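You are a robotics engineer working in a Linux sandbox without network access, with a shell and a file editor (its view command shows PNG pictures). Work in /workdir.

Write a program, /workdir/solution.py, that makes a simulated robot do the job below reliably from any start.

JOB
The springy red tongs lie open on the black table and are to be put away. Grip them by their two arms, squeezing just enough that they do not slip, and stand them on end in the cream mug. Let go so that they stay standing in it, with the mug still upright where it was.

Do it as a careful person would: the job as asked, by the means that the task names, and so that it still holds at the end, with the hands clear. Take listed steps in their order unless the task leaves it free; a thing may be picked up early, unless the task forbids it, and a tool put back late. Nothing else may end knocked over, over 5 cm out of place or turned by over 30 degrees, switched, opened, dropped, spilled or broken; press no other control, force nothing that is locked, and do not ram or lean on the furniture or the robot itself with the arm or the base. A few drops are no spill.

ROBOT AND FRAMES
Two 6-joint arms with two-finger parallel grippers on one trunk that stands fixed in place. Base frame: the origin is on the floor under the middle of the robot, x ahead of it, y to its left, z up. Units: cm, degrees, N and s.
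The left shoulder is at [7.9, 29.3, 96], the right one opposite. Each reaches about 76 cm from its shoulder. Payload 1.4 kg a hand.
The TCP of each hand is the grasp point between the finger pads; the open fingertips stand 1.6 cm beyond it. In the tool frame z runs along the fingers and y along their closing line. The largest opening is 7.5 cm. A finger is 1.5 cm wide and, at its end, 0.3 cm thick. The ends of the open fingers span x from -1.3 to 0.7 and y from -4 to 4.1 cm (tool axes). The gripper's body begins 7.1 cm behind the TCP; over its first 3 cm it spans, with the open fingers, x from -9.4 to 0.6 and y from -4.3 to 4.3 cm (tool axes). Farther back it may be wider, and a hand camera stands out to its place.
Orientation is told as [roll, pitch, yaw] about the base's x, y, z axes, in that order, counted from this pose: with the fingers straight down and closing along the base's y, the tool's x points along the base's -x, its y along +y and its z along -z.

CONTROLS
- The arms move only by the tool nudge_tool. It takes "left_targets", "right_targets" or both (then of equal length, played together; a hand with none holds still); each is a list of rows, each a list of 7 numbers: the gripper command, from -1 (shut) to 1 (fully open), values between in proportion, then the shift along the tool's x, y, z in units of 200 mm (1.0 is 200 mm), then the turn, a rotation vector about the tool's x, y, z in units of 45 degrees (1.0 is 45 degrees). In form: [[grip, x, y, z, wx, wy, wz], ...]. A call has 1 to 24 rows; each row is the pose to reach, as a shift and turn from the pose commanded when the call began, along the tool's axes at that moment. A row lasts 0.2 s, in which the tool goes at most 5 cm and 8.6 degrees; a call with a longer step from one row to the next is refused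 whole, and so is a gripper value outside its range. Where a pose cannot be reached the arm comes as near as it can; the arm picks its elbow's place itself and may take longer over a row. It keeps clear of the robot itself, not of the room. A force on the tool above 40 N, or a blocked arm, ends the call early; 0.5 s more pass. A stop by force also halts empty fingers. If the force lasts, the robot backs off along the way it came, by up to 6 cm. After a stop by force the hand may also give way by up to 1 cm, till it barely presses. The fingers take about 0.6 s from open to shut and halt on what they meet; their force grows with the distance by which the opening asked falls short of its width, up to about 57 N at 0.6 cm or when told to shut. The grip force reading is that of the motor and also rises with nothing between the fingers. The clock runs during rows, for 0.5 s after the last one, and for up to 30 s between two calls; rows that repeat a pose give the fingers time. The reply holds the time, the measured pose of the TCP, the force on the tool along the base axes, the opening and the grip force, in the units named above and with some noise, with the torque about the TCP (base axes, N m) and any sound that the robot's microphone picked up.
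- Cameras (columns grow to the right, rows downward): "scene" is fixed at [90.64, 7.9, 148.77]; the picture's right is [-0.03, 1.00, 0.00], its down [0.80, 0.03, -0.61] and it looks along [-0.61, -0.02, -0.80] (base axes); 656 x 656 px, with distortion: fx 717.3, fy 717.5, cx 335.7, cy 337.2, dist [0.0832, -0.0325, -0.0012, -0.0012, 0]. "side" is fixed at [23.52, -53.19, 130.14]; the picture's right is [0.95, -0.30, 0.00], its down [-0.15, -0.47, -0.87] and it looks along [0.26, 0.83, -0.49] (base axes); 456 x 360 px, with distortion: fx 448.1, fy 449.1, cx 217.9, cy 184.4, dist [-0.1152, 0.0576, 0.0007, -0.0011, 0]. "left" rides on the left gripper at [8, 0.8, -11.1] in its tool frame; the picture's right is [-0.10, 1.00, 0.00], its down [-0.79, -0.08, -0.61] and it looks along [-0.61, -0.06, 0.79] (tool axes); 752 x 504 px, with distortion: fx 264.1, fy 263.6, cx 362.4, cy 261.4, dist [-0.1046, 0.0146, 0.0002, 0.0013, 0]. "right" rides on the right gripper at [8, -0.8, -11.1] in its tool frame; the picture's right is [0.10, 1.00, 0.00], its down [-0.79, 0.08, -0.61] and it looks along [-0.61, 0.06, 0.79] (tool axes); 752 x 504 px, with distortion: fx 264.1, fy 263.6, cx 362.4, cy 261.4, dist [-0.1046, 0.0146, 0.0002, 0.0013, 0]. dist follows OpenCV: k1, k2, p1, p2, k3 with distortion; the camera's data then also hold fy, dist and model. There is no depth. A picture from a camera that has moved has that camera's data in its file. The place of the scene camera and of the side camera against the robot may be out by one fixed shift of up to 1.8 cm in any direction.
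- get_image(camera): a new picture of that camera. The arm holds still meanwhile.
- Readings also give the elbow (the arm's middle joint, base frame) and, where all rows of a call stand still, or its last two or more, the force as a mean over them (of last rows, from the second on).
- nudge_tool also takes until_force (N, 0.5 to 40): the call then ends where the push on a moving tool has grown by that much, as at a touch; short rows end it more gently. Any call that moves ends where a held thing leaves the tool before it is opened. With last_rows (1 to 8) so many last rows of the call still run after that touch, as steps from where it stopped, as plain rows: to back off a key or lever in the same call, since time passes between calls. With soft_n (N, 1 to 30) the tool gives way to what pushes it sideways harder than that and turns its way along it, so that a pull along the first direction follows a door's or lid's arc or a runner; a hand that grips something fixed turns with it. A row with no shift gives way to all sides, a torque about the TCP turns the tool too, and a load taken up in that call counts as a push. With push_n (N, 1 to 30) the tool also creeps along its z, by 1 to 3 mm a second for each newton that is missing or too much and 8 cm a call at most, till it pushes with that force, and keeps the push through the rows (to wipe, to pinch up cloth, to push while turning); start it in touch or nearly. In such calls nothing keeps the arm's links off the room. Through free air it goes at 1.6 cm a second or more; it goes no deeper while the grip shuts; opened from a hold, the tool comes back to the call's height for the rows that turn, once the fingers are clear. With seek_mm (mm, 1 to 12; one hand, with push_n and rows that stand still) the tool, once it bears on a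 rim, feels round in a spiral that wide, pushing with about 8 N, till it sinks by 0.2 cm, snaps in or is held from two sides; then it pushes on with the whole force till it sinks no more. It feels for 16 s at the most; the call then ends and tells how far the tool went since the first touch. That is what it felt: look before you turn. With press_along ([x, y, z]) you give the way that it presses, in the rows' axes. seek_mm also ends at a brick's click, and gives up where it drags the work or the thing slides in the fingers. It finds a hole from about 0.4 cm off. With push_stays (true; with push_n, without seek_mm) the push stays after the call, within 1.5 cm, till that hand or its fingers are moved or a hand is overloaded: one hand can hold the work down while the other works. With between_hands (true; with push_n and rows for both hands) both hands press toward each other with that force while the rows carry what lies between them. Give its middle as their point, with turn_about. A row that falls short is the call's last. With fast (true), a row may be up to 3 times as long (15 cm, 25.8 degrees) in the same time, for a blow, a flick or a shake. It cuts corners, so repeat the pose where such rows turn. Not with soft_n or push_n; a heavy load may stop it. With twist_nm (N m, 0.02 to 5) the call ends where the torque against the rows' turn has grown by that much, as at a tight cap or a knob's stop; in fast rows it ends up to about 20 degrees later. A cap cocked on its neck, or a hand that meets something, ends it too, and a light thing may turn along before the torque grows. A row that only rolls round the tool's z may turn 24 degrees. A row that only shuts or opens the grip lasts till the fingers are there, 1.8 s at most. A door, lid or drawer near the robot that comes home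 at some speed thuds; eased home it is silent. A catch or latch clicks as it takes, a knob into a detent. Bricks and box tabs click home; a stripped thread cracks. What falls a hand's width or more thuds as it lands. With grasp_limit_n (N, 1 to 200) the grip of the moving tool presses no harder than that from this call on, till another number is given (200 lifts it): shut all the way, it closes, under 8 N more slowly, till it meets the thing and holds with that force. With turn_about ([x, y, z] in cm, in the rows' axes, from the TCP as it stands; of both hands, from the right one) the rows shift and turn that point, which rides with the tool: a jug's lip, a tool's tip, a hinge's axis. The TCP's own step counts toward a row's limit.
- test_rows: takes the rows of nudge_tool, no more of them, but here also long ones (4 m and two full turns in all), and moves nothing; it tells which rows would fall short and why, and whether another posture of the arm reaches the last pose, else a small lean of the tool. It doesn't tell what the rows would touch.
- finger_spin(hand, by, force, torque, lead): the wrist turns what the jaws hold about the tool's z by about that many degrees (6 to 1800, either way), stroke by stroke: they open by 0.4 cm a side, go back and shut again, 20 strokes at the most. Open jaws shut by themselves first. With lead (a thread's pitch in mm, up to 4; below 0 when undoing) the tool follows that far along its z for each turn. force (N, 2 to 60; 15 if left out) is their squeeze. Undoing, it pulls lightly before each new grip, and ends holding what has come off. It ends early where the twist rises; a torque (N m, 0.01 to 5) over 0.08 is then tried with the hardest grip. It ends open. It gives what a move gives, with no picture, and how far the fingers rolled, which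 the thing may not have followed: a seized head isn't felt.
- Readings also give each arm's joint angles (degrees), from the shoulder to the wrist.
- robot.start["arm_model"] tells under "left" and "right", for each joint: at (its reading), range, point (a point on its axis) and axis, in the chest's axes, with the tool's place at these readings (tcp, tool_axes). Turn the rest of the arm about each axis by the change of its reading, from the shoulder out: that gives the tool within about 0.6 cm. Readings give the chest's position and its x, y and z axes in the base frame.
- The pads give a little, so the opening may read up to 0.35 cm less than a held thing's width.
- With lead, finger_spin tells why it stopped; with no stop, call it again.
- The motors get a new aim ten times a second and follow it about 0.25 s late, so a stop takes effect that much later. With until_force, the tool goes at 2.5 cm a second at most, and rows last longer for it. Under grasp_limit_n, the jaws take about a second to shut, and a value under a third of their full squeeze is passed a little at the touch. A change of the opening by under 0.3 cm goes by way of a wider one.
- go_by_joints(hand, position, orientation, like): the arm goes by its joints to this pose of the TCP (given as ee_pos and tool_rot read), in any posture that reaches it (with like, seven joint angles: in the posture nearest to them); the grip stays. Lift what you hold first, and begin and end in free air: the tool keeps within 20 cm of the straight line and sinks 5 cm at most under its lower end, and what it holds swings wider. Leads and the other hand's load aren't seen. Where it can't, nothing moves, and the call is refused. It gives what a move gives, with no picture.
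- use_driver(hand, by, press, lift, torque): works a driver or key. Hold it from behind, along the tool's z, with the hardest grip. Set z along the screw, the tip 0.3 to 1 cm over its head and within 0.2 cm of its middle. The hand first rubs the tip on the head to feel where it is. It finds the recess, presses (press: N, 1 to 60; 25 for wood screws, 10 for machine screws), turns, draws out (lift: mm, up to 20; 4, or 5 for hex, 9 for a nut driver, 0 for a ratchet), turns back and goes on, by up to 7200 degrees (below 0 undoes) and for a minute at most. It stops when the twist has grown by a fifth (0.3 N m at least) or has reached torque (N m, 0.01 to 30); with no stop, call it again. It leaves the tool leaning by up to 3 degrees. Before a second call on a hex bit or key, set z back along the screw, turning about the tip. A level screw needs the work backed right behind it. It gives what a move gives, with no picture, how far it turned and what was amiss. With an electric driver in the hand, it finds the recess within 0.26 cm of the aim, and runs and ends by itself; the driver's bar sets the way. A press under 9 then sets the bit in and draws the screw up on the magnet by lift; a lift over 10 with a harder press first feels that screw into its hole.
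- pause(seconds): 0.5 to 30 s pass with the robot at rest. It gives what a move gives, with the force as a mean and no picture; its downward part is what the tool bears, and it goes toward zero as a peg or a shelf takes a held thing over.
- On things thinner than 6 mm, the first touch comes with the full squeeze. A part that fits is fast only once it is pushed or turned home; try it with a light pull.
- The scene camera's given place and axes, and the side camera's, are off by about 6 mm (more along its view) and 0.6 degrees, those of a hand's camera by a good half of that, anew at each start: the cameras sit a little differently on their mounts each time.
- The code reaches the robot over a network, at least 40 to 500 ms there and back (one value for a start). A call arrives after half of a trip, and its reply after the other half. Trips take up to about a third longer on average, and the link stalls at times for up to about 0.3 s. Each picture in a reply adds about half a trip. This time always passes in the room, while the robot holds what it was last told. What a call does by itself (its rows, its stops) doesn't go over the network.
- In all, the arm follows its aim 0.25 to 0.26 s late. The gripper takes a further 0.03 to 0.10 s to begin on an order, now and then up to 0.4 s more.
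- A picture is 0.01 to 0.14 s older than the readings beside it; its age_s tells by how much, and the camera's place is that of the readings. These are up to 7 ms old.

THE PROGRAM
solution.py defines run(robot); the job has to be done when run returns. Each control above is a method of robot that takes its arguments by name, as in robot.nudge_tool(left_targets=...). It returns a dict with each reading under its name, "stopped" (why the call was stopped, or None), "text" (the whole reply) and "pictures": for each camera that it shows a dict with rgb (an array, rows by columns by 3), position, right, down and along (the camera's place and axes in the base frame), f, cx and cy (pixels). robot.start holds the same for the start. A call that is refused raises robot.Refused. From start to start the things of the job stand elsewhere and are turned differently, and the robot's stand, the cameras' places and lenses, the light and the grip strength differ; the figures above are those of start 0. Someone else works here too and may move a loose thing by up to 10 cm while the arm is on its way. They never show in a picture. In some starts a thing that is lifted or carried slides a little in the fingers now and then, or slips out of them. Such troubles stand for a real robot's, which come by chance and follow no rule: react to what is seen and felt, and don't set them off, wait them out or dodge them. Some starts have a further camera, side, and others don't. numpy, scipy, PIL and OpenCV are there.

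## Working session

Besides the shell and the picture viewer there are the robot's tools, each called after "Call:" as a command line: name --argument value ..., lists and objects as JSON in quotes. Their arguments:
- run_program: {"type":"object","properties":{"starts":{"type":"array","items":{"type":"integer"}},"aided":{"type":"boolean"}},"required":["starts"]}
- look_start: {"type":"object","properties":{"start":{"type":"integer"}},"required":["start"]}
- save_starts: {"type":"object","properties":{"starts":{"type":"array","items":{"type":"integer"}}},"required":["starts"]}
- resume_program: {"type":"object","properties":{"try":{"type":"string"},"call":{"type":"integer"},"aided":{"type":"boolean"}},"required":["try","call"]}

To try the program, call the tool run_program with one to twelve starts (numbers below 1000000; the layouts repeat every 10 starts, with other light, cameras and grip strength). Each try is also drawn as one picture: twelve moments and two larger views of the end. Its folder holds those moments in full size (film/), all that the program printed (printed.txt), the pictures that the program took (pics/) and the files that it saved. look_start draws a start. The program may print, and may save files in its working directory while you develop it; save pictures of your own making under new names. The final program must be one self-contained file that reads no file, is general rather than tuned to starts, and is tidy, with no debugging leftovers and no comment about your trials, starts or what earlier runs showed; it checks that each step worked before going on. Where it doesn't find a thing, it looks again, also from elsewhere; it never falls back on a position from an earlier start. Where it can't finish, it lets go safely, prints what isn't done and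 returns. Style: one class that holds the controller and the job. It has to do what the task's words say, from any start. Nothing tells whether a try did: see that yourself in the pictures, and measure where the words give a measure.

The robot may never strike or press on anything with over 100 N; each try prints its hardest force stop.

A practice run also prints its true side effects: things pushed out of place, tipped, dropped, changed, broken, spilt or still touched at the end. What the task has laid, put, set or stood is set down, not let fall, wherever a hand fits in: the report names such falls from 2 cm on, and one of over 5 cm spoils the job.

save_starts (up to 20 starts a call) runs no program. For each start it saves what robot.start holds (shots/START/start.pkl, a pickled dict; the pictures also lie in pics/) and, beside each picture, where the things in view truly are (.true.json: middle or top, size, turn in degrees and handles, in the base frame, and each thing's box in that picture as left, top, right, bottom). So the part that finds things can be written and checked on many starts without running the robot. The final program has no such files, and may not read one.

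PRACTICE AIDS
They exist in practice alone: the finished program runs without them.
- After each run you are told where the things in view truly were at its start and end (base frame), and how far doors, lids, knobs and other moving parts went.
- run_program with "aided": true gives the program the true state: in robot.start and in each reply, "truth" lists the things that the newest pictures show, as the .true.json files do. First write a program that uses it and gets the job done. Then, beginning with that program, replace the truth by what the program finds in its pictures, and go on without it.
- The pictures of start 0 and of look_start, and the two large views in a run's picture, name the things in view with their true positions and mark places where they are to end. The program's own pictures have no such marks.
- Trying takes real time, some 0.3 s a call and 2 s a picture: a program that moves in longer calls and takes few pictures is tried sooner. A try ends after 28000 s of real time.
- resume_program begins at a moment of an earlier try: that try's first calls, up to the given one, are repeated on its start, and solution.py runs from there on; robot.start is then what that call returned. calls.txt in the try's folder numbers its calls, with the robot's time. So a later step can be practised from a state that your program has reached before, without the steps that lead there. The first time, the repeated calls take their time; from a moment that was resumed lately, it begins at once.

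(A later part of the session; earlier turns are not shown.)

```bash
cd /workdir/dev; ls -la . ../runs; cat p0_head.py; cat p1_see.py
```

```text
.:
total 4056
drwxr-xr-x 2 agent agent    4096 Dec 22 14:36 .
drwxr-xr-x 7 agent agent    4096 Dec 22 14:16 ..
-rw-r--r-- 1 agent agent 4040662 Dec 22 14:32 a.png
-rw-r--r-- 1 agent agent    2749 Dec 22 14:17 base.py
-rw-r--r-- 1 agent agent    5620 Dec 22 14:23 calib.py
-rw-r--r-- 1 agent agent    3654 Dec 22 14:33 calib2.py
-rw-r--r-- 1 agent agent     883 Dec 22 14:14 cam.py
-rw-r--r-- 1 agent agent     739 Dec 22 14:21 col.py
-rw-r--r-- 1 agent agent    1128 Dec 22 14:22 col2.py
-rw-r--r-- 1 agent agent    1117 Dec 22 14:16 e1.py
-rw-r--r-- 1 agent agent    1149 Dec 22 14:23 e2.py
-rw-r--r-- 1 agent agent    1671 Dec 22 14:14 kin.py
-rw-r--r-- 1 agent agent     602 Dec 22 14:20 mont.py
-rw-r--r-- 1 agent agent    2591 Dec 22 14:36 p0_head.py
-rw-r--r-- 1 agent agent   20115 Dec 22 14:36 p1_see.py
-rw-r--r-- 1 agent agent   14188 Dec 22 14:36 p2_plan.py
-rw-r--r-- 1 agent agent    2858 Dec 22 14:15 reach.py
-rw-r--r-- 1 agent agent     831 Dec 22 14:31 t1.py
-rw-r--r-- 1 agent agent    1464 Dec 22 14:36 t2.py
-rw-r--r-- 1 agent agent    1721 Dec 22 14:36 util.py

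../runs:
total 24
drwxr-xr-x 6 agent agent 4096 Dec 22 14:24 .
drwxr-xr-x 7 agent agent 4096 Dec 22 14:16 ..
drwxr-xr-x 4 agent agent 4096 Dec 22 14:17 002_start8
drwxr-xr-x 4 agent agent 4096 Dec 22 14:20 003_start8
drwxr-xr-x 4 agent agent 4096 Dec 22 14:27 004_start7
drwxr-xr-x 4 agent agent 4096 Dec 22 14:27 004_start8
"""Stand the springy red tongs, heads down, in the cream mug.

Units are cm, degrees and N. A pose is a pair (position, rotation matrix) in the
base frame. The tongs' frame has its origin in the hinge, x towards the heads and
z along the hinge pin.
"""
from itertools import product
from types import SimpleNamespace

import cv2
import numpy as np
from scipy.optimize import least_squares
from scipy.spatial import cKDTree
from scipy.spatial.transform import Rotation

TABLE_Z = 76.0
MUG_RADIUS, MUG_HEIGHT, MUG_FLOOR, MUG_HANDLE_REACH = 3.95, 9.5, 0.7, 7.7
TONGS_LENGTH = 19.7          # hinge to the end of the heads
TONGS_HALF_HEIGHT = 1.5      # hinge pin's middle above the table
TONGS_OPEN = 6.6             # angle of each arm when nothing squeezes them
GRIP_AT = 8.2                # from the hinge: close to the balance point, and above the mug's rim
SQUEEZE = 9.0                # a little more than shuts the spring
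UP = np.array([0.0, 0.0, 1.0])


def turn(axes, *angles):
    """Rotation matrices for turns about the named fixed axes, one after the other."""
    angles = np.stack(np.broadcast_arrays(*angles), -1)
    turns = Rotation.from_euler(axes, angles.reshape(-1, len(axes)), degrees=True)
    return turns.as_matrix().reshape(angles.shape[:-1] + (3, 3))


def spin(vector):
    """Rotation matrix of a rotation vector in degrees."""
    return Rotation.from_rotvec(vector, degrees=True).as_matrix()


def spin_of(matrix):
    """Rotation vector in degrees of a rotation matrix."""
    return Rotation.from_matrix(matrix).as_rotvec(degrees=True)


def place(points, pose):
    """Points of a body, in the base frame, for one pose or for a stack of poses."""
    position, rotation = pose
    return points @ np.swapaxes(rotation, -1, -2) + np.asarray(position)[..., None, :]


def chain(outer, inner):
    """The pose that lies at `inner` in the frame of `outer`; either may be a stack."""
    return outer[0] + (outer[1] @ np.asarray(inner[0])[..., None])[..., 0], outer[1] @ inner[1]


def inverse(pose):
    return -pose[0] @ pose[1], pose[1].T


def shifted(pose, by):
    return pose[0] + by, pose[1]


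def backed(pose, distance):
    """A tool's pose, drawn back along its fingers."""
    return shifted(pose, -distance * pose[1][..., 2])


def circle(radius, count):
    angle = np.linspace(0, 2 * np.pi, count, endpoint=False)
    return radius * np.c_[np.cos(angle), np.sin(angle), np.zeros(count)]


def grid(*axes):
    """Every combination of the given values, one a row."""
    return np.stack(np.meshgrid(*axes, indexing="ij"), -1).reshape(-1, len(axes))


# ---------------------------------------------------------------- shapes

def tongs_parts(opening):
    """The red parts of the tongs, each as the corners of a convex body."""
    grip = np.array([[s, 0.58 + t, w * h] for s, h in ((1.57, 0.84), (12.1, 0.76))
                     for t in (-0.22, 0.22) for w in (-1, 1)])
    oval = circle(1, 16)[:, [0, 2, 1]] * [1.65, 0, 1.42] + [TONGS_LENGTH - 1.65, 0.37, 0]
    neck = [[15.67, 0.51, -0.55], [15.67, 0.51, 0.55]]
    head = np.vstack([np.vstack([oval, neck]) + [0, t, 0] for t in (-0.12, 0.12)])
    parts = [np.vstack([circle(0.84, 16) + [-1.32, 0, w] for w in (-0.06, 0.06)])]
    for side in (-1, 1):
        swing = turn("z", side * opening).T
        parts += [grip * [1, side, 1] @ swing, head * [1, side, 1] @ swing,
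                  np.vstack([circle(0.8, 16) + [0, 0, side * w] for w in (1.02, 1.44)])]
    return parts


MUG_PARTS = [np.vstack([circle(radius, 40) + [0, 0, z] for radius, z in
                        ((3.45, 0.0), (3.85, 0.7), (3.92, 2.0), (MUG_RADIUS, MUG_HEIGHT))])]


def lying(x, y, yaw, roll=0.0):
    """Pose of tongs that lie on the table: on edge, or (roll 90) on one arm."""
    if roll:
        return np.array([x, y, TABLE_Z + 0.85]), turn("xyz", roll, -TONGS_OPEN, yaw)
    return np.array([x, y, TABLE_Z + TONGS_HALF_HEIGHT]), turn("z", yaw)


def standing(xy):
    return np.array([xy[0], xy[1], TABLE_Z]), np.eye(3)


# ---------------------------------------------------------------- pictures

RED_HALO = 0.6         # pixels by which red spreads past its true outline
OUTLINE_POINTS = 160   # points spread over a body's outline


def make_view(picture, tcp=None):
    """Camera data and colour maps of a picture; tcp is given for a hand's camera."""
    rgb = cv2.GaussianBlur(np.asarray(picture["rgb"], np.float32), (0, 0), 0.7)
    grey = (np.ptp(rgb, axis=2) < 0.25 * rgb.max(2)) & (rgb[..., 1] > 30) & (rgb[..., 1] < 220)
    if grey.any():
        rgb = rgb / np.median(rgb[grey] / rgb[grey][:, 1:2], axis=0)
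    r, g, b = np.moveaxis(rgb, 2, 0)
    ruddy = (r - np.maximum(g, b)) / (r + 15)
    off_hue = np.maximum(np.abs(g - b - 0.02 * r) - 0.015 * r - 1, 0) / (r + 15)
    yellow = (np.minimum(r, g) - b) / (g + 30)
    neutral = np.clip((0.24 - np.abs(r - g) / (g + 30)) / 0.08, 0, 1)
    return SimpleNamespace(
        origin=np.array(picture["position"], float), tcp=tcp, size=np.array(r.shape[::-1]),
        axes=np.array([picture["right"], picture["down"], picture["along"]], float).T,
        focal=np.array([picture["f"], picture.get("fy", picture["f"])]),
        centre=np.array([picture["cx"], picture["cy"]]), dist=picture.get("dist", np.zeros(5)),
        red=np.clip((ruddy - 4 * off_hue - 0.12) / 0.5, 0, 1),
        floor=((ruddy > 0.27) & (g - b > 0.055 * r)).astype(np.float32),
        cream=neutral * np.maximum(np.clip(yellow / 0.07, 0, 1), np.clip((g - 215) / 50, 0, 1)),
        tone=np.dstack([g, 3 * (g - b), r - g]) / (cv2.dilate(g, np.ones((11, 11))) + 30)[..., None],
        light=np.log(g + 20),
        vivid=np.ptp(rgb, axis=2) / (rgb.max(2) + 30))


def project(view, points):
    """Pixels of points in the base frame; far outside the picture for those out of sight."""
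    local = (points - view.origin) @ view.axes
    depth = np.maximum(local[..., 2], 1e-3)
    x, y = local[..., 0] / depth, local[..., 1] / depth
    k1, k2, p1, p2, k3 = view.dist
    r2 = np.minimum(x * x + y * y, 4 * ((view.size / 2 / view.focal) ** 2).sum())
    gain = 1 + r2 * (k1 + r2 * (k2 + r2 * k3))
    bent = np.stack([x * gain + p2 * r2, y * gain + p1 * r2], -1)
    near = np.clip(np.stack([x, y], -1), -3, 3)
    bent += 2 * near * (near @ [p2, p1])[..., None]
    return np.clip(bent * view.focal + view.centre, -3000, 3000)


def in_picture(view, pixels, border=3):
    return ((pixels > border) & (pixels < view.size - 1 - border)).all(-1)


def sample(image, pixels):
    """Interpolated values of a map at an array of pixels of any shape."""
    flat = pixels.reshape(-1, 2).astype(np.float32)
    padded = np.vstack([flat, np.zeros((1024 - len(flat) % 1024, 2), np.float32)])
    values = cv2.remap(image, padded.reshape(-1, 1024, 2), None, cv2.INTER_LINEAR,
                       borderMode=cv2.BORDER_REPLICATE)
    return values.reshape(len(padded), -1)[:len(flat)].reshape(pixels.shape[:-1] + image.shape[2:])


def outline(view, parts, pose):
    """Points on a body's visible outline: in its own frame, as pixels, and the outward normals."""
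    corners = [project(view, place(part, pose)).astype(np.float32) for part in parts]
    hulls = [cv2.convexHull(c, returnPoints=False)[:, 0] for c in corners]
    step = max(0.5, sum(cv2.arcLength(c[h], True) for c, h in zip(corners, hulls)) / OUTLINE_POINTS)
    found = []
    for k, (part, corner, hull) in enumerate(zip(parts, corners, hulls)):
        sides = corner[np.roll(hull, -1)] - corner[hull]
        lengths = np.linalg.norm(sides, axis=1) + 1e-6
        ends = np.cumsum(lengths)
        along = np.arange(step / 2, ends[-1], step)
        side = np.searchsorted(ends, along)
        back = ((ends[side] - along) / lengths[side])[:, None]
        points = back * part[hull[side]] + (1 - back) * part[np.roll(hull, -1)[side]]
        pixels = project(view, place(points, pose))
        normals = (sides / lengths[:, None])[side] @ [[0, -1], [1, 0]]
        free = [all(j == k or cv2.pointPolygonTest(c[h], tuple(p), False) < 0
                    for j, (c, h) in enumerate(zip(corners, hulls))) for p in pixels + 2 * normals]
        found.append(np.c_[points, pixels, normals][np.array(free, bool) & in_picture(view, pixels)])
    found = np.vstack(found)
    return found[:, :3], found[:, 3:5], found[:, 5:]


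def red_edge(view, pixels, normals, gap=1.0):
    """How much redder it is just inside these outline pixels than just outside (0 to 1)."""
    edge = pixels + RED_HALO * normals
    return sample(view.red, edge - gap * normals) - sample(view.red, edge + gap * normals)


def mug_edge(view, pixels, normals, gap=1.2):
    """How strong a colour step lies at these outline pixels; less where the inside is darker."""
    step = sample(view.tone, pixels - gap * normals) - sample(view.tone, pixels + gap * normals)
    return 1.5 * np.sqrt(np.linalg.norm(step, axis=-1)) * np.where(step[..., 0] > 0, 1.0, 0.7) - 0.2


def slide_outline(view, edge, pixels, normals, reach, turns=(0,), scales=(1.0,)):
    """The outline, shifted, turned and scaled in the picture to where it fits best; and its score."""
    middle, best = pixels.mean(0), (-np.inf,)
    shifts = grid(*[np.arange(-reach, reach + 0.1, 2.0)] * 2)[:, None]
    for angle, scale in product(turns, scales):
        twist = turn("z", angle)[:2, :2].T
        moved = middle + scale * (pixels - middle) @ twist
        scores = edge(view, moved[::2] + shifts, (normals @ twist)[::2], 2.0).mean(1)
        if scores.max() > best[0]:
            best = scores.max(), moved + shifts[scores.argmax()], normals @ twist
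    return best[1], best[2], best[0]


def snap(view, edge, pixels, normals, reach):
    """The nearest clear edge across each outline pixel, and whether there is one."""
    offsets = np.arange(-reach, reach + 0.1, 0.25)
    strength = edge(view, pixels[:, None] + offsets[:, None] * normals[:, None], normals[:, None])
    best = (strength * (1 - 0.5 * (offsets / reach) ** 2)).argmax(1)
    clear = (strength[np.arange(len(best)), best] > 0.25) & (best > 0) & (best < len(offsets) - 1)
    return pixels + offsets[best, None] * normals, clear


def support(view, edge, parts, pose):
    """Share of a body's outline in the picture that lies on edges, and the number of such points."""
    _, pixels, normals = outline(view, parts, pose)
    if len(pixels) < 20:
        return 0.0, 0
    clear = snap(view, edge, pixels, normals, 2.0)[1]
    return clear.mean(), clear.sum()


# ---------------------------------------------------------------- finding things

WORK_AREA = (24.0, 86.0), (-48.0, 48.0)


def table_map(view, image, height, cell):
    """A picture map laid out on a level plane, with the cells' places and which are in sight."""
    xs, ys = (np.arange(low, high, cell) for low, high in WORK_AREA)
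    cells = grid(xs, ys, [height]).reshape(len(xs), len(ys), 3)
    pixels = project(view, cells)
    seen = in_picture(view, pixels)
    return sample(image, pixels) * seen, cells, seen


def guess_tongs(view, count=3, cell=0.4):
    """Likely (x, y, yaw) of tongs on the table, by laying a V over the red in a picture."""
    red, cells, _ = table_map(view, cv2.dilate(view.red, np.ones((2, 2))), TABLE_Z + TONGS_HALF_HEIGHT, cell)
    red = cv2.GaussianBlur(red, (0, 0), 0.8)
    along = np.r_[np.arange(1.5, 12.1, 0.5), np.arange(16, 19.6, 0.5)]
    marks = [(s, side * (0.55 + 0.113 * s + out), weight) for s in along for side in (-1, 1)
             for out, weight in ((0, 1), (2.6, -0.8))]
    marks += [(13.9, side * 2.1, -4) for side in (-1, 1)] + [(-1.3, 0, 4), (0, 0, 4), (-4, 0, -4)]
    marks += [(s, 0, -2) for s in (17, 18, 19)]
    marks, half, found = np.array(marks), int(14 / cell), []
    for yaw in range(0, 360, 4):
        spots = np.rint((marks[:, :2] - [9, 0]) @ turn("z", yaw)[:2, :2].T / cell).astype(int) + half
        pattern = np.zeros((2 * half + 1,) * 2, np.float32)
        np.add.at(pattern, tuple(spots.T), marks[:, 2])
        scores = cv2.filter2D(red, -1, pattern, borderType=cv2.BORDER_CONSTANT)
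        middle = cells.reshape(-1, 3)[scores.argmax()]
        found.append((scores.max(), *(middle - 9 * turn("z", yaw)[:, 0])[:2], yaw))
    guesses = []
    for score, x, y, yaw in sorted(found, reverse=True):
        if score > 8 and all(abs((yaw - other[2] + 180) % 360 - 180) > 10 for other in guesses):
            guesses.append((x, y, yaw))
    return guesses[:count]


def guess_mug(view, near=None, count=6, cell=1.0):
    """Likely (x, y) of the mug, by where a cream patch of its size stands out."""
    places = grid(*(np.arange(low, high, cell) for low, high in WORK_AREA), [TABLE_Z])
    if near is not None:
        places = places[np.linalg.norm(places[:, :2] - near, axis=1) < 16]
    places = places[in_picture(view, project(view, places + [0, 0, MUG_HEIGHT / 2]))]
    if not len(places):
        return []
    toward = view.origin - places
    steep = np.abs(toward[:, 2:]) / np.linalg.norm(toward, axis=1, keepdims=True)
    aside = np.cross(toward, UP)
    aside /= np.linalg.norm(aside, axis=1, keepdims=True) + 1e-9
    away = np.cross(aside, UP)

    def ring(grow):
        arc = circle(1, 20)[:, None]
        rim = (arc[..., 1:2] > 0) * MUG_HEIGHT + arc[..., 1:2] * grow * np.sqrt(1 - steep ** 2)
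        arcs = (MUG_RADIUS + grow) * arc[..., :1] * aside + (MUG_RADIUS + grow * steep) * arc[..., 1:2] * away
        walls = [side * (MUG_RADIUS + grow) * aside + z * UP for side in (-1, 1) for z in (2, 4, 6, 8)]
        return project(view, places + np.concatenate([arcs + rim * UP, walls]))

    cream, light = (cv2.GaussianBlur(m, (0, 0), 1.5) for m in (view.cream, view.light))
    inner, outer = ring(-1.0), ring(1.2)
    scores = (sample(cream, inner) - 0.7 * sample(cream, outer)
              + 0.5 * np.clip(sample(light, inner) - sample(light, outer), -0.3, 0.6)).mean(0)
    guesses = []
    while len(guesses) < count and scores.max() > 0.12:
        guesses.append(places[scores.argmax(), :2])
        scores[np.linalg.norm(places[:, :2] - guesses[-1], axis=1) < 3] = 0
    return guesses


def mug_likeness(view, xy):
    """How well a picture shows an upright mug here (0 to 1): its outline, colour and smooth wall."""
    _, pixels, normals = outline(view, MUG_PARTS, standing(xy))
    if len(pixels) < 30:
        return 0.0
    edges = np.clip(mug_edge(view, pixels, normals) / 0.4, 0, 1).mean()
    inside = np.vstack([circle(radius, 12) + [0, 0, z] for radius in (1.2, 2.6) for z in (3, 7, MUG_HEIGHT)])
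    pixels = project(view, place(inside, standing(xy)))
    cream = (sample(view.cream, pixels) * in_picture(view, pixels)).mean()
    facing = np.degrees(np.arctan2(*(view.origin[:2] - xy)[::-1])) + np.arange(-60, 61, 10)
    wall = place(grid([MUG_RADIUS], [0], np.arange(1.5, 8.6, 1)), (standing(xy)[0], turn("z", facing)))
    smooth = (np.abs(np.diff(sample(view.light, project(view, wall)), 2)) < 0.06).mean()
    return edges * min(1, cream / 0.5) * min(1, smooth / 0.7)


def handle_heading(views, xy):
    """Direction in which the mug's handle points, or None where no picture shows it."""
    loop = np.array([[5, 0, 8.1], [6.2, 0, 7.7], [7.1, 0, 6.6], [7.2, 0, 5.2], [6.5, 0, 3.8], [5.2, 0, 2.6]])
    headings = np.arange(0, 360, 10)
    total, weight = np.zeros(len(headings)), np.full(len(headings), 3.0)
    for view in views:
        body = cv2.convexHull(project(view, place(MUG_PARTS[0], standing(xy))).astype(np.float32))
        pixels = project(view, place(loop, (standing(xy)[0], turn("z", headings))))
        clear = np.array([[cv2.pointPolygonTest(body, tuple(p), True) < -2 for p in row] for row in pixels])
        clear &= in_picture(view, pixels)
        total += ((sample(view.cream, pixels) - 0.3) * clear).sum(1)
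        weight += clear.sum(1)
    return headings[(total / weight).argmax()]


# ---------------------------------------------------------------- measuring things

def corrected(view, error):
    """The view with its camera moved by an error: a shift, and a turn about the hand or itself."""
    pivot = view.origin if view.tcp is None else view.tcp
    twist = spin(error[3:])
    return SimpleNamespace(**{**vars(view), "axes": twist @ view.axes,
                              "origin": pivot + twist @ (view.origin - pivot) + error[:3]})


def body(parts, edge, pose, spread, pivot=(0, 0, 0), turns=(0,), reach=0):
    """A thing to be fitted: its guessed pose, and how far it may shift and turn from that (base axes)."""
    return SimpleNamespace(parts=parts, edge=edge, pose=pose, spread=np.array(spread, float),
                           pivot=place(np.array([pivot], float), pose)[0], turns=turns, reach=reach)


def moved(thing, change):
    twist = spin(change[3:])
    return thing.pivot + twist @ (thing.pose[0] - thing.pivot) + change[:3], twist @ thing.pose[1]


def fit(views, things, errors=None):
    """Fit the things' outlines to the pictures, and with them each camera's error.

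    Returns the things' poses and the cameras' errors.
    """
    spread = np.array([t.spread for t in things] + [[1, 1, 1, 0.4, 0.4, 0.4] if v.tcp is None
                                                    else [0.6, 0.6, 0.6, 3, 3, 3] for v in views])
    free, values = spread > 0, np.zeros(spread.shape)
    if errors is not None:
        values[len(things):] = errors

    def state(vector):
        values[free] = vector * spread[free]
        return ([moved(t, change) for t, change in zip(things, values)],
                [corrected(v, error) for v, error in zip(views, values[len(things):])])

    def misfit(vector):
        poses, cameras = state(vector)
        gaps = np.concatenate([[]] + [((project(cameras[v], place(points, poses[t])) - edges) * normals).sum(1)
                                      for v, t, points, edges, normals in matches])
        return np.r_[0.6 * soft * np.sign(gaps) * np.sqrt(np.log1p((gaps / soft) ** 2)), vector]

    vector = values[free] / spread[free]
    for round_, reach in enumerate((5, 8, 5, 3, 2.5)):
        poses, cameras = state(vector)
        matches, soft = [], 20 if round_ == 0 else reach / 2.5
        for (v, camera), (t, thing) in product(enumerate(cameras), enumerate(things)):
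            points, pixels, normals = outline(camera, thing.parts, poses[t])
            if len(points) < 20:
                continue
            if round_ == 0 and thing.reach:
                pixels, normals, score = slide_outline(camera, thing.edge, pixels, normals, thing.reach,
                                                       thing.turns, (0.95, 1.0, 1.05))
                if score < 0.15:
                    continue
            edges, clear = snap(camera, thing.edge, pixels, normals, reach)
            if clear.mean() > 0.15:
                matches.append((v, t, points[clear], edges[clear], normals[clear]))
        vector = least_squares(misfit, vector, max_nfev=8).x
    return state(vector)[0], values[len(things):]


def measure_lying_tongs(view):
    """Pose of the tongs on the table as one picture shows them, with that camera's error; or None."""
    parts, best = tongs_parts(TONGS_OPEN), None
    for guess in guess_tongs(view):
        thing = body(parts, red_edge, lying(*guess), [5, 5, 0, 0, 0, 10], (9, 0, 0), (-4, -2, 0, 2, 4), 12)
        (pose,), (error,) = fit([view], [thing])
        share, count = support(corrected(view, error), red_edge, parts, pose)
        if share > 0.5 and count > 55 and (best is None or count > best.count):
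            best = SimpleNamespace(pose=pose, error=error, share=share, count=count)
        if share > 0.85:
            break
    return best


def measure_mug(view, near=None):
    """Place of the mug as one picture shows it, with that camera's error; or None."""
    best = None
    for guess in guess_mug(view, near):
        (pose,), (error,) = fit([view], [body(MUG_PARTS, mug_edge, standing(guess), [5, 5, 0, 0, 0, 0], reach=10)])
        camera = corrected(view, error)
        score = mug_likeness(camera, pose[0][:2])
        if score > 0.3 and (best is None or score > best.score):
            best = SimpleNamespace(xy=pose[0][:2], error=error, score=score, camera=camera)
        if score > 0.75:
            break
    return best


def measure_over_mug(views, guess, opening, near):
    """Tongs over or in the mug, and the mug, fitted together in every picture that shows the mug.

    The cameras' errors then cancel in the one's place against the other's. None if they aren't seen.
    """
    sightings = [(view, mug) for view in views if (mug := measure_mug(view, near))]
    if not sightings:
        return None
    xy = max(sightings, key=lambda s: s[1].score)[1].xy
    sightings = [(view, mug) for view, mug in sightings if np.linalg.norm(mug.xy - xy) < 5]
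    views = [view for view, _ in sightings]
    errors = [mug.error + np.r_[xy - mug.xy, 0, 0, 0, 0] for _, mug in sightings]
    parts, best = tongs_parts(opening), None
    for swing in (0, 14, -14, 28, -28, 42):
        twist = turn("y", swing)
        start = chain(guess, ([GRIP_AT, 0, 0] - GRIP_AT * twist[:, 0], twist))
        things = [body(parts, red_edge, start, [1, 1, 1, 8, 8, 4], (GRIP_AT, 0, 0), (-8, -4, 0, 4, 8), 26),
                  body(MUG_PARTS, mug_edge, standing(xy), [5, 5, 0, 0, 0, 0])]
        (tongs, mug), fitted = fit(views, things, errors)
        cameras = [corrected(view, error) for view, error in zip(views, fitted)]
        shares = np.array([support(camera, red_edge, parts, tongs)[1] / OUTLINE_POINTS for camera in cameras])
        if best is None or shares.sum() > best.shares.sum():
            best = SimpleNamespace(tongs=tongs, mug=mug[0][:2], shares=shares, cameras=cameras)
        if (shares > 0.45).sum() >= min(2, len(views)):
            break
    return best if best.shares.max() > 0.3 else None


def table_survey(views):
    """Where the table begins (x), and the places on it that coloured things take up."""
    edge, taken = WORK_AREA[0][0], [np.zeros((0, 2))]
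    for view in views:
        floor, cells, _ = table_map(view, view.floor, TABLE_Z, 0.5)
        floor = cv2.morphologyEx((floor > 0.9).astype(np.uint8), cv2.MORPH_OPEN, np.ones((5, 15), np.uint8))
        count, labels, stats, _ = cv2.connectedComponentsWithStats(floor)
        for k in range(1, count):
            if stats[k, cv2.CC_STAT_AREA] > 400:
                edge = max(edge, cells[labels == k][:, 0].max())
        foreign = (view.vivid > 0.35) & (cv2.dilate(np.maximum(view.red, view.floor), np.ones((9, 9))) < 0.3)
        vivid = (table_map(view, foreign.astype(np.float32), TABLE_Z, 0.5)[0] > 0.9).astype(np.uint8)
        taken.append(cells[cv2.erode(vivid, np.ones((4, 4), np.uint8)) > 0][::4, :2])
    return edge, np.vstack(taken)
```

```bash
cd /workdir/dev; cat p2_plan.py; cat util.py; cat t1.py; cat t2.py
```

```text
# ---------------------------------------------------------------- the arms

JOINTS = [0, 1, 3, 4, 5, 6]   # the third of the seven readings is a fixed joint
FINGERS_DOWN = np.diag([-1.0, 1.0, -1.0])

# Balls (x, y, z, radius) in the tool frame that cover the open fingers, the gripper and its camera.
HAND_BALLS = np.array(
    [[x, side * y, z, r] for side in (-1, 1) for x, y, z, r in
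     ((-0.7, 3.4, -1.2, 1.2), (-1.5, 3.8, -3.8, 2.0), (-1.8, 4.4, -7.0, 2.4), (-6.8, 3.6, -8.0, 2.6))]
    + [[-4.4, 0, -9.5, 4.2], [-4.4, 0, -13.5, 3.8], [-4.4, 0, -17, 4.0], [3.5, 0, -12, 1.5], [8.5, 0, -11.9, 2.2]])
TONGS_BALLS = np.array([[s, 0, 0, 1.5] for s in (-1, 3, 12, 15, TONGS_LENGTH - 1.4)])


def make_arm(start, hand):
    """An arm's joint axes and link lengths from the robot's own model of it."""
    model = start["arm_model"][hand]
    chest = np.array(start["chest position"], float), np.array(start["chest axes"], float).T
    axes = np.array(model["axis"])[JOINTS] @ chest[1].T
    low, high = np.array(model["range"])[JOINTS].T
    arm = SimpleNamespace(
        side=1 if hand == "left" else -1, at=np.array(model["at"])[JOINTS], low=low, high=high,
        axes=axes / np.linalg.norm(axes, axis=1, keepdims=True),
        points=place(np.array(model["point"])[JOINTS], chest),
        tool=chain(chest, (model["tcp"], Rotation.from_matrix(np.array(model["tool_axes"]).T).as_matrix())))
    (tcp, _), (base, shoulder, elbow, wrist, swivel, _) = forward(arm, np.array([0, 0, 90, 0, 90, 0.0]))
    forearm = wrist - elbow
    arm.base, arm.shoulder = base, np.array([shoulder[0] - base[0], shoulder[2]])
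    arm.upper, arm.fore = elbow[2] - shoulder[2], np.hypot(forearm[0], forearm[2])
    arm.crook = np.arctan2(forearm[2], forearm[0])
    arm.wrist, arm.grasp = swivel[0] - wrist[0], np.array([wrist[2] - tcp[2], 0, tcp[0] - swivel[0]])
    return arm


def forward(arm, angles):
    """The tool's pose and a point on each joint's axis, for one set of joint angles or a stack."""
    pose, points = (np.zeros(angles.shape[:-1] + (3,)), np.eye(3)), []
    for k, (axis, point) in enumerate(zip(arm.axes, arm.points)):
        points.append(chain(pose, (point, np.eye(3)))[0])
        twist = spin((angles[..., k, None] - arm.at[k]) * axis)
        pose = chain(pose, (point - twist @ point, twist))
    return chain(pose, arm.tool), np.stack(points, -2)


def backward(arm, pose):
    """Joint angles for a tool pose or a stack, and their slack: degrees to spare, below 0 if out of reach."""
    position, rotation = pose
    fingers, closing = rotation[..., 2], rotation[..., 1]
    centre = position - rotation @ arm.grasp - arm.base * [1, 1, 0]
    azimuth = np.arctan2(centre[..., 1], centre[..., 0])
    outward = np.stack([np.cos(azimuth), np.sin(azimuth), 0 * azimuth], -1)
    across = np.cross(UP, outward)
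    pitch = np.arctan2((fingers * outward).sum(-1), fingers[..., 2])
    out = (centre * outward).sum(-1) - arm.wrist * np.sin(pitch) - arm.shoulder[0]
    high = centre[..., 2] - arm.wrist * np.cos(pitch) - arm.shoulder[1]
    span = np.hypot(out, high)
    bend = np.arccos(np.clip((span ** 2 - arm.upper ** 2 - arm.fore ** 2) / (2 * arm.upper * arm.fore), -1, 1))
    lift = np.arctan2(out, high) - np.arctan2(arm.fore * np.sin(bend), arm.upper + arm.fore * np.cos(bend))
    sideways = (fingers * across).sum(-1)
    level = across - sideways[..., None] * fingers
    roll = np.arctan2((np.cross(level, closing) * fingers).sum(-1), (level * closing).sum(-1))
    angles = np.degrees(np.stack([
        -arm.side * azimuth, lift, bend + arm.crook, (pitch - lift - bend - arm.crook + np.pi) % (2 * np.pi) - np.pi,
        np.pi / 2 + arm.side * np.arcsin(np.clip(sideways, -1, 1)), -arm.side * roll], -1))
    slack = np.minimum(angles - arm.low, arm.high - angles) - [0, 0, 0, 0, 15, 0]
    return angles, np.minimum(slack.min(-1), 6 * (arm.upper + arm.fore - span))


def arm_balls(arm, angles, load=None):
    """Centres and radii of balls that cover an arm, and tongs that lie at `load` in its tool frame."""
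    tool, points = forward(arm, angles)
    shoulder, elbow, wrist, swivel, flange = (points[..., k, :] for k in range(1, 6))
    links = [a + share * (b - a) for a, b in ((shoulder, elbow), (elbow, wrist)) for share in (0.25, 0.5, 0.75, 1)]
    motor = swivel + 0.5 * (swivel - (flange - 3.5 * tool[1][..., 2]))
    hand = HAND_BALLS if load is None else np.vstack(
        [HAND_BALLS, np.c_[place(TONGS_BALLS[:, :3], load), TONGS_BALLS[:, 3]]])
    return (np.concatenate([np.stack(links + [motor], -2), place(hand[:, :3], tool)], -2),
            np.r_[[4.8] * len(links), 3.6, hand[:, 3]])


def room_gap(balls, mug):
    """Least gap between balls and the table, the robot's stand and the mug."""
    centres, radii = balls
    gaps = np.minimum(centres[..., 2] - TABLE_Z, np.hypot(np.maximum(centres[..., 0] - 14, 0),
                                                          np.maximum(centres[..., 2] - 90, 0)))
    if mug is not None:
        for out, radius, top in ((0, MUG_RADIUS, MUG_HEIGHT), (MUG_HANDLE_REACH - 1.5, 1.5, MUG_HEIGHT - 0.8)):
            middle = mug.xy + out * turn("z", mug.handle)[:2, 0]
            beside = np.linalg.norm(centres[..., :2] - middle, axis=-1) - radius
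            gaps = np.minimum(gaps, np.hypot(np.maximum(beside, 0), np.maximum(centres[..., 2] - TABLE_Z - top, 0)))
    return (gaps - radii).min(-1)


def ball_gap(balls, others):
    """Least gap between balls (or each set in a stack of them) and one set of other balls."""
    apart = np.linalg.norm(balls[0][..., None, :] - others[0], axis=-1)
    return (apart - balls[1][:, None] - others[1]).min((-1, -2))


# ---------------------------------------------------------------- planning

HOVER = 9.0          # the hand looks at the tongs from this far back
RIM_GAP = 2.5        # heads over the rim before they go in
RETREAT = 8.0        # the open hand draws back this far from the standing tongs
READY_OPENING = 5.4  # of the fingers, as they go down round the two arms


def strain(arm, pose, mug, least_slack=6.0, least_gap=0.4):
    """Cost of each pose in a stack: low with joint travel and room to spare, infinite if it won't do."""
    angles, slack = backward(arm, pose)
    cost, fits = np.full(slack.shape, np.inf), slack > least_slack
    if fits.any():
        gap = room_gap(arm_balls(arm, angles[fits]), mug)
        cost[fits] = np.where(gap > least_gap, 3 * np.exp(-slack[fits] / 9) + 3 * np.exp(-np.maximum(gap, 0)), np.inf)
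    return cost


def grip_pose(facing, pitch, bank):
    """The tool's pose in the tongs' frame for a grip across the two arms.

    facing is 1 with the hand's camera towards the heads, -1 with it towards the hinge.
    pitch points the fingers towards the heads; bank leans the hand to one side.
    """
    rotation = turn("zyx", 90 + 90 * np.asarray(facing), -np.asarray(pitch), bank) @ FINGERS_DOWN
    corners = grid([-1.0, 0.4], [-READY_OPENING / 2, READY_OPENING / 2], [1.6])
    lowest = place(corners, (np.zeros(3), rotation))[..., 2].min(-1)
    back = (0.35 - TONGS_HALF_HEIGHT - lowest) / -rotation[..., 2, 2]
    return [GRIP_AT, 0, 0] + 0.3 * rotation[..., 0] - back[..., None] * rotation[..., 2], rotation


def upright(xy, heading, lean, height):
    """Pose of tongs, heads down on the mug's axis and so high over the table."""
    rotation = turn("yz", 90 + np.asarray(lean), heading)
    return np.r_[xy, TABLE_Z + height] - (TONGS_LENGTH - 3) * rotation[..., 0] + 3 * UP, rotation


def withdrawn(pose):
    """A tool's pose after it has left the standing tongs: level backwards and a little up."""
    level = pose[1][..., 2] * [1, 1, 0]
    return shifted(pose, -RETREAT * level / np.linalg.norm(level, axis=-1, keepdims=True) + 1.5 * UP)


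def plan_stand(arm, grip, mug, least_slack=6.0, heading=None):
    """The best way to stand tongs, held at `grip`, in the mug: cost, heading and lean."""
    options = grid(np.arange(0, 360, 6.0), [-8, -4, 0, 4, 8])
    low = chain(upright(mug.xy, *options.T, MUG_FLOOR), grip)
    cost = (strain(arm, low, mug, least_slack) + 0.012 * options[:, 1] ** 2
            + 0.5 * strain(arm, shifted(low, (MUG_HEIGHT + RIM_GAP) * UP), mug, least_slack)
            + 0.3 * strain(arm, withdrawn(low), mug, 2.0))
    radial = mug.xy - arm.base[:2]
    cost += 1.2 * (1 - low[1][:, :2, 2] @ radial / np.linalg.norm(radial) / np.linalg.norm(low[1][:, :2, 2], axis=1))
    if heading is not None:
        cost += np.abs((options[:, 0] - heading + 180) % 360 - 180) / 15
    best = cost.argmin()
    return SimpleNamespace(cost=cost[best], heading=options[best, 0], lean=options[best, 1])


def grip_cost(arm, tongs, options, mug, least_slack=6.0):
    """Cost of each grip (facing, pitch, bank) on lying tongs, or of one grip on a stack of them."""
    facing, pitch, bank = np.moveaxis(np.asarray(options, float), -1, 0)
    tool = chain(tongs, grip_pose(facing, pitch, bank))
    return (strain(arm, tool, mug, least_slack, 0.0) + 0.3 * strain(arm, backed(tool, HOVER), mug, 2.0)
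            + (bank / 13) ** 2 + (pitch / 30) ** 2)


def plan_rest(arms, hand, grip, mug, table, near):
    """Where this hand had best lay the tongs down so that either can then take them to the mug."""
    spots = grid(np.arange(table.edge + 6, table.edge + 25, 3), np.arange(-28, 29, 4), np.arange(0, 360, 15.0))
    rotation = turn("z", spots[:, 2])
    rest = np.c_[spots[:, :2], np.full(len(spots), TABLE_Z + TONGS_HALF_HEIGHT)] - GRIP_AT * rotation[..., 0], rotation
    print_ = place(grid(np.arange(-2, 22, 3.0), [-3, 3], [0]), rest)[..., :2]
    free = (print_[..., 0].min(1) > table.edge + 3) & (np.linalg.norm(print_ - mug.xy, axis=-1).min(1) > 9)
    if len(table.taken):
        free &= cKDTree(table.taken).query(print_)[0].min(1) > 5
    spots, rest = spots[free], (rest[0][free], rest[1][free])
    if not len(spots):
        return SimpleNamespace(cost=np.inf)
    tool = chain(rest, grip)
    cost = (strain(arms[hand], tool, mug, 6.0, 0.0) + 0.3 * strain(arms[hand], backed(tool, HOVER), mug, 2.0)
            + np.linalg.norm(spots[:, :2] - near[:2], axis=1) / 30)
    onward = np.full(len(spots), np.inf)
    for (name, arm), pitch in product(arms.items(), (5, 10, 15, 20)):
        stand = plan_stand(arm, grip_pose(1, pitch, 0), mug).cost
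        for bank in (-10, 0, 10) if np.isfinite(stand) else ():
            onward = np.minimum(onward, stand + grip_cost(arm, rest, (1, pitch, bank), mug, 12.0) + 0.2 * (name != hand))
    best = (cost + onward).argmin()
    return SimpleNamespace(cost=cost[best] + onward[best], pose=(rest[0][best], rest[1][best]))


def plan_pick(arms, tongs, mug, table, least_slack=6.0, hands=("left", "right")):
    """The best hand and grip: straight to the mug if that is comfortable, else by way of a rest."""
    options = grid([1, -1], np.arange(-35, 36, 5), np.arange(-20, 21, 5))
    costs = {hand: grip_cost(arms[hand], tongs, options, mug, least_slack) for hand in hands}
    plans = [SimpleNamespace(cost=np.inf)]
    for hand, pitch in product(hands, range(0, 31, 5)):
        cost = np.where((options[:, 0] == 1) & (options[:, 1] == pitch), costs[hand], np.inf)
        if np.isfinite(cost.min()):
            stand = plan_stand(arms[hand], grip_pose(1, pitch, 0), mug)
            plans.append(SimpleNamespace(cost=cost.min() + stand.cost, hand=hand, grip=options[cost.argmin()], direct=True))
    if min(plan.cost for plan in plans) > 7:
        for hand, facing in product(hands, (1, -1)):
            cost = np.where(options[:, 0] == facing, costs[hand], np.inf)
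            if np.isfinite(cost.min()):
                grip = options[cost.argmin()]
                rest = plan_rest(arms, hand, grip_pose(facing, grip[1], 0), mug, table, tongs[0])
                plans.append(SimpleNamespace(cost=cost.min() + rest.cost + 1.5, hand=hand, grip=grip, direct=False))
    best = min(plans, key=lambda plan: plan.cost)
    return best if np.isfinite(best.cost) else None


def plan_watch(arm, mug, busy, scene_origin):
    """Joint angles from which a free hand's camera sees the mug past the other arm's balls; or None."""
    bearing, distance, rise = grid(np.arange(0, 360, 8.0), [26, 31, 37, 44, 52, 60], [8, 14, 20]).T
    target = np.r_[mug.xy, TABLE_Z + MUG_HEIGHT + 2]
    ahead = turn("z", bearing)[..., 0]
    eye = target - distance[:, None] * ahead + rise[:, None] * UP
    rotation = turn("yz", np.degrees(np.arctan2(rise, distance)) + 20 - 90, bearing) @ FINGERS_DOWN
    pose = eye - rotation @ [8, 0, -11.1], rotation
    cost, angles = strain(arm, pose, mug, 5.0, 4.0), backward(arm, pose)[0]
    for k in np.flatnonzero(np.isfinite(cost)):
        sight = np.vstack([np.linspace(eye[k], target + z * UP, 20)[:-2] for z in (-5, 0, 4)])
        hidden = max(0.0, 1.5 - ball_gap((sight, np.zeros(len(sight))), busy))
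        gap = ball_gap(arm_balls(arm, angles[k]), busy)
        cost[k] += hidden + 3 * np.exp(-gap / 4) if gap > 4 else np.inf
    from_scene = (target - scene_origin) / np.linalg.norm(target - scene_origin)
    sight = (target - eye) / np.linalg.norm(target - eye, axis=1, keepdims=True)
    cost += distance / 15 + 1.5 * (sight @ from_scene) ** 2 + np.abs(rise - 14) / 20
    return angles[cost.argmin()] if np.isfinite(cost.min()) else None


def plan_route(arm, start, goal, mug, other, load=None):
    """Joint angles along a clear way from start to goal, as low as will do; or None."""
    def gaps(way):
        balls = arm_balls(arm, way, load)
        return np.minimum(room_gap(balls, mug), ball_gap(balls, other) - 1)

    share = np.linspace(0, 1, 61)[:, None]
    straight = start + share * (goal - start)
    first, last = gaps(straight[[0, -1]])
    needed = np.minimum(3, np.minimum(first + 8 * share[:, 0], last + 8 * (1 - share[:, 0])) - 0.4)
    for raised, tucked, swung in sorted(product((0, 6, 12, 20, 30, 45), (0, 25), (0, 15, 30)), key=sum):
        for arch in (np.sin(np.pi * share), np.minimum(1, 5 * np.minimum(share, 1 - share))):
            way = np.clip(straight + arch * [-swung, -raised - tucked, tucked, 0, 0, 0], arm.low, arm.high)
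            if (gaps(way) >= needed).all():
                return way
    return None

import json,pickle,glob,time,sys
exec(open('p0_head.py').read()+open('p1_see.py').read()+open('p2_plan.py').read())
np.set_printoptions(precision=2,suppress=True,linewidth=200)
def load(f):
    d=json.load(open(f+'.json')); d['rgb']=cv2.imread(f+'.png')[:,:,::-1].copy(); return d
def tcp_of(pic,hand):
    sg=1 if hand=='left' else -1
    A=np.array([[-0.10*sg,1,0],[-0.79,-0.08*sg,-0.61],[-0.61,-0.06*sg,0.79]]).T
    R=np.array([pic['right'],pic['down'],pic['along']]).T@np.linalg.inv(A)
    return np.array(pic['position'])-R@[8,0.8*sg,-11.1]
def V(f):
    p=load(f); h=f.split('_')[-1]; v=make_view(p,tcp_of(p,h) if h in('left','right') else None); v.rgb=p['rgb']; return v
def truth(i):
    T=sum([json.load(open(f))['things'] for f in glob.glob(f'../shots/{i}/pics/*.true.json')],[])
    t=[x for x in T if x['name']=='tongs'][0]; m=[x for x in T if x['name']=='mug'][0]
    y=np.radians(m['yaw']); mc=np.array(m['centre'][:2])-1.85*np.array([np.cos(y),np.sin(y)])
    y=np.radians(t['yaw']); hg=np.array(t['handles'][0][:2])-7.1*np.array([np.cos(y),np.sin(y)])
    return hg,t['yaw'],mc,m['yaw']
def crop(v,items,size=320,label=''):
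    xy=np.vstack([outline(v,p,pose)[1] for p,pose in items])
    c=(xy.max(0)+xy.min(0))/2; sc=size*0.75/np.ptp(xy,axis=0).max()
    im=cv2.warpAffine(v.rgb[:,:,::-1],np.array([[sc,0,size/2-sc*c[0]],[0,sc,size/2-sc*c[1]]]),(size,size),flags=cv2.INTER_CUBIC).copy()
    for p in (xy-c)*sc+size/2: cv2.circle(im,tuple(p.round().astype(int)),1,(0,255,0),-1)
    cv2.putText(im,label,(2,14),0,0.45,(0,255,255),1)
    return im
def sheet(ims,cols,f='a.png'):
    ims=ims+[ims[0]*0]*(-len(ims)%cols); cv2.imwrite(f,np.vstack([np.hstack(ims[k:k+cols]) for k in range(0,len(ims),cols)]))
exec(open('util.py').read())
ims=[]
for i in map(int,sys.argv[1:]):
    hg,yaw,mc,my=truth(i); line=f'{i:2d}'; t0=time.time()
    for c in ('scene','side','left','right'):
        if not glob.glob(f'../shots/{i}/pics/000_{c}.png'): line+=' | -'; continue
        v=V(f'../shots/{i}/pics/000_{c}')
        t=measure_lying_tongs(v); m=measure_mug(v)
        line+=' | '
        line+='T none            ' if t is None else 'T%4.1f %4.1f %3.0f %.2f'%(*(t.pose[0][:2]-hg),(spin_of(t.pose[1])[2]-yaw+180)%360-180,t.share)
        line+=' M none            ' if m is None else ' M%4.1f %4.1f %.2f %4d'%(*(m.xy-mc),m.score,(handle_heading([m.camera],m.xy)-my+180)%360-180)
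        if m is not None: ims.append(crop(m.camera,[(MUG_PARTS,standing(m.xy))],190,f'{i}{c} {m.score:.2f}'))
    print(line,'%.1fs'%(time.time()-t0))
sheet(ims,10)
exec(open('util.py').read())
s=pickle.load(open('../shots/0/start.pkl','rb')); arms={h:make_arm(s,h) for h in('left','right')}
for h,a in arms.items():
    q=np.array([20,30,80,40,60,50.]); print(backward(a,forward(a,q)[0]),a.upper,a.fore,a.wrist,a.grasp)
print(grip_pose(1,10,0),grip_pose(-1,10,15))
for i in map(int,sys.argv[1:]):
    hg,yaw,mc,my=truth(i); t0=time.time()
    v=V(f'../shots/{i}/pics/000_scene'); edge,taken=table_survey([v]); table=SimpleNamespace(edge=edge,taken=taken); mug=SimpleNamespace(xy=mc,handle=my)
    e2=[table_survey([V(f'../shots/{i}/pics/000_{c}')])[0] for c in('side','left','right')]
    T=lying(*hg,yaw); p=plan_pick(arms,T,mug,table); out=f'{i} edge {edge} {e2} {len(taken)} | {p.hand} {p.grip} {p.cost:.1f} {p.direct}'
    if not p.direct:
        r=plan_rest(arms,p.hand,grip_pose(*p.grip[:2],0),mug,table,T[0]); p=plan_pick(arms,r.pose,mug,table); out+=f' rest {r.pose[0][:2]} {spin_of(r.pose[1])[2]:.0f} | {p.hand} {p.grip} {p.cost:.1f} {p.direct}'
    g=grip_pose(*p.grip[:2],0); st=plan_stand(arms[p.hand],g,mug); low=chain(upright(mug.xy,st.heading,st.lean,MUG_FLOOR),g); q,sl=backward(arms[p.hand],low)
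    o='left' if p.hand=='right' else 'right'; w=plan_watch(arms[o],mug,arm_balls(arms[p.hand],q),v.origin)
    print(out,f'| st {st.cost:.1f} {st.heading} {st.lean} {q.round()} gap {room_gap(arm_balls(arms[p.hand],q),mug):.1f} | w',None if w is None else forward(arms[o],w)[0][0].round(),'%.1fs'%(time.time()-t0))
```

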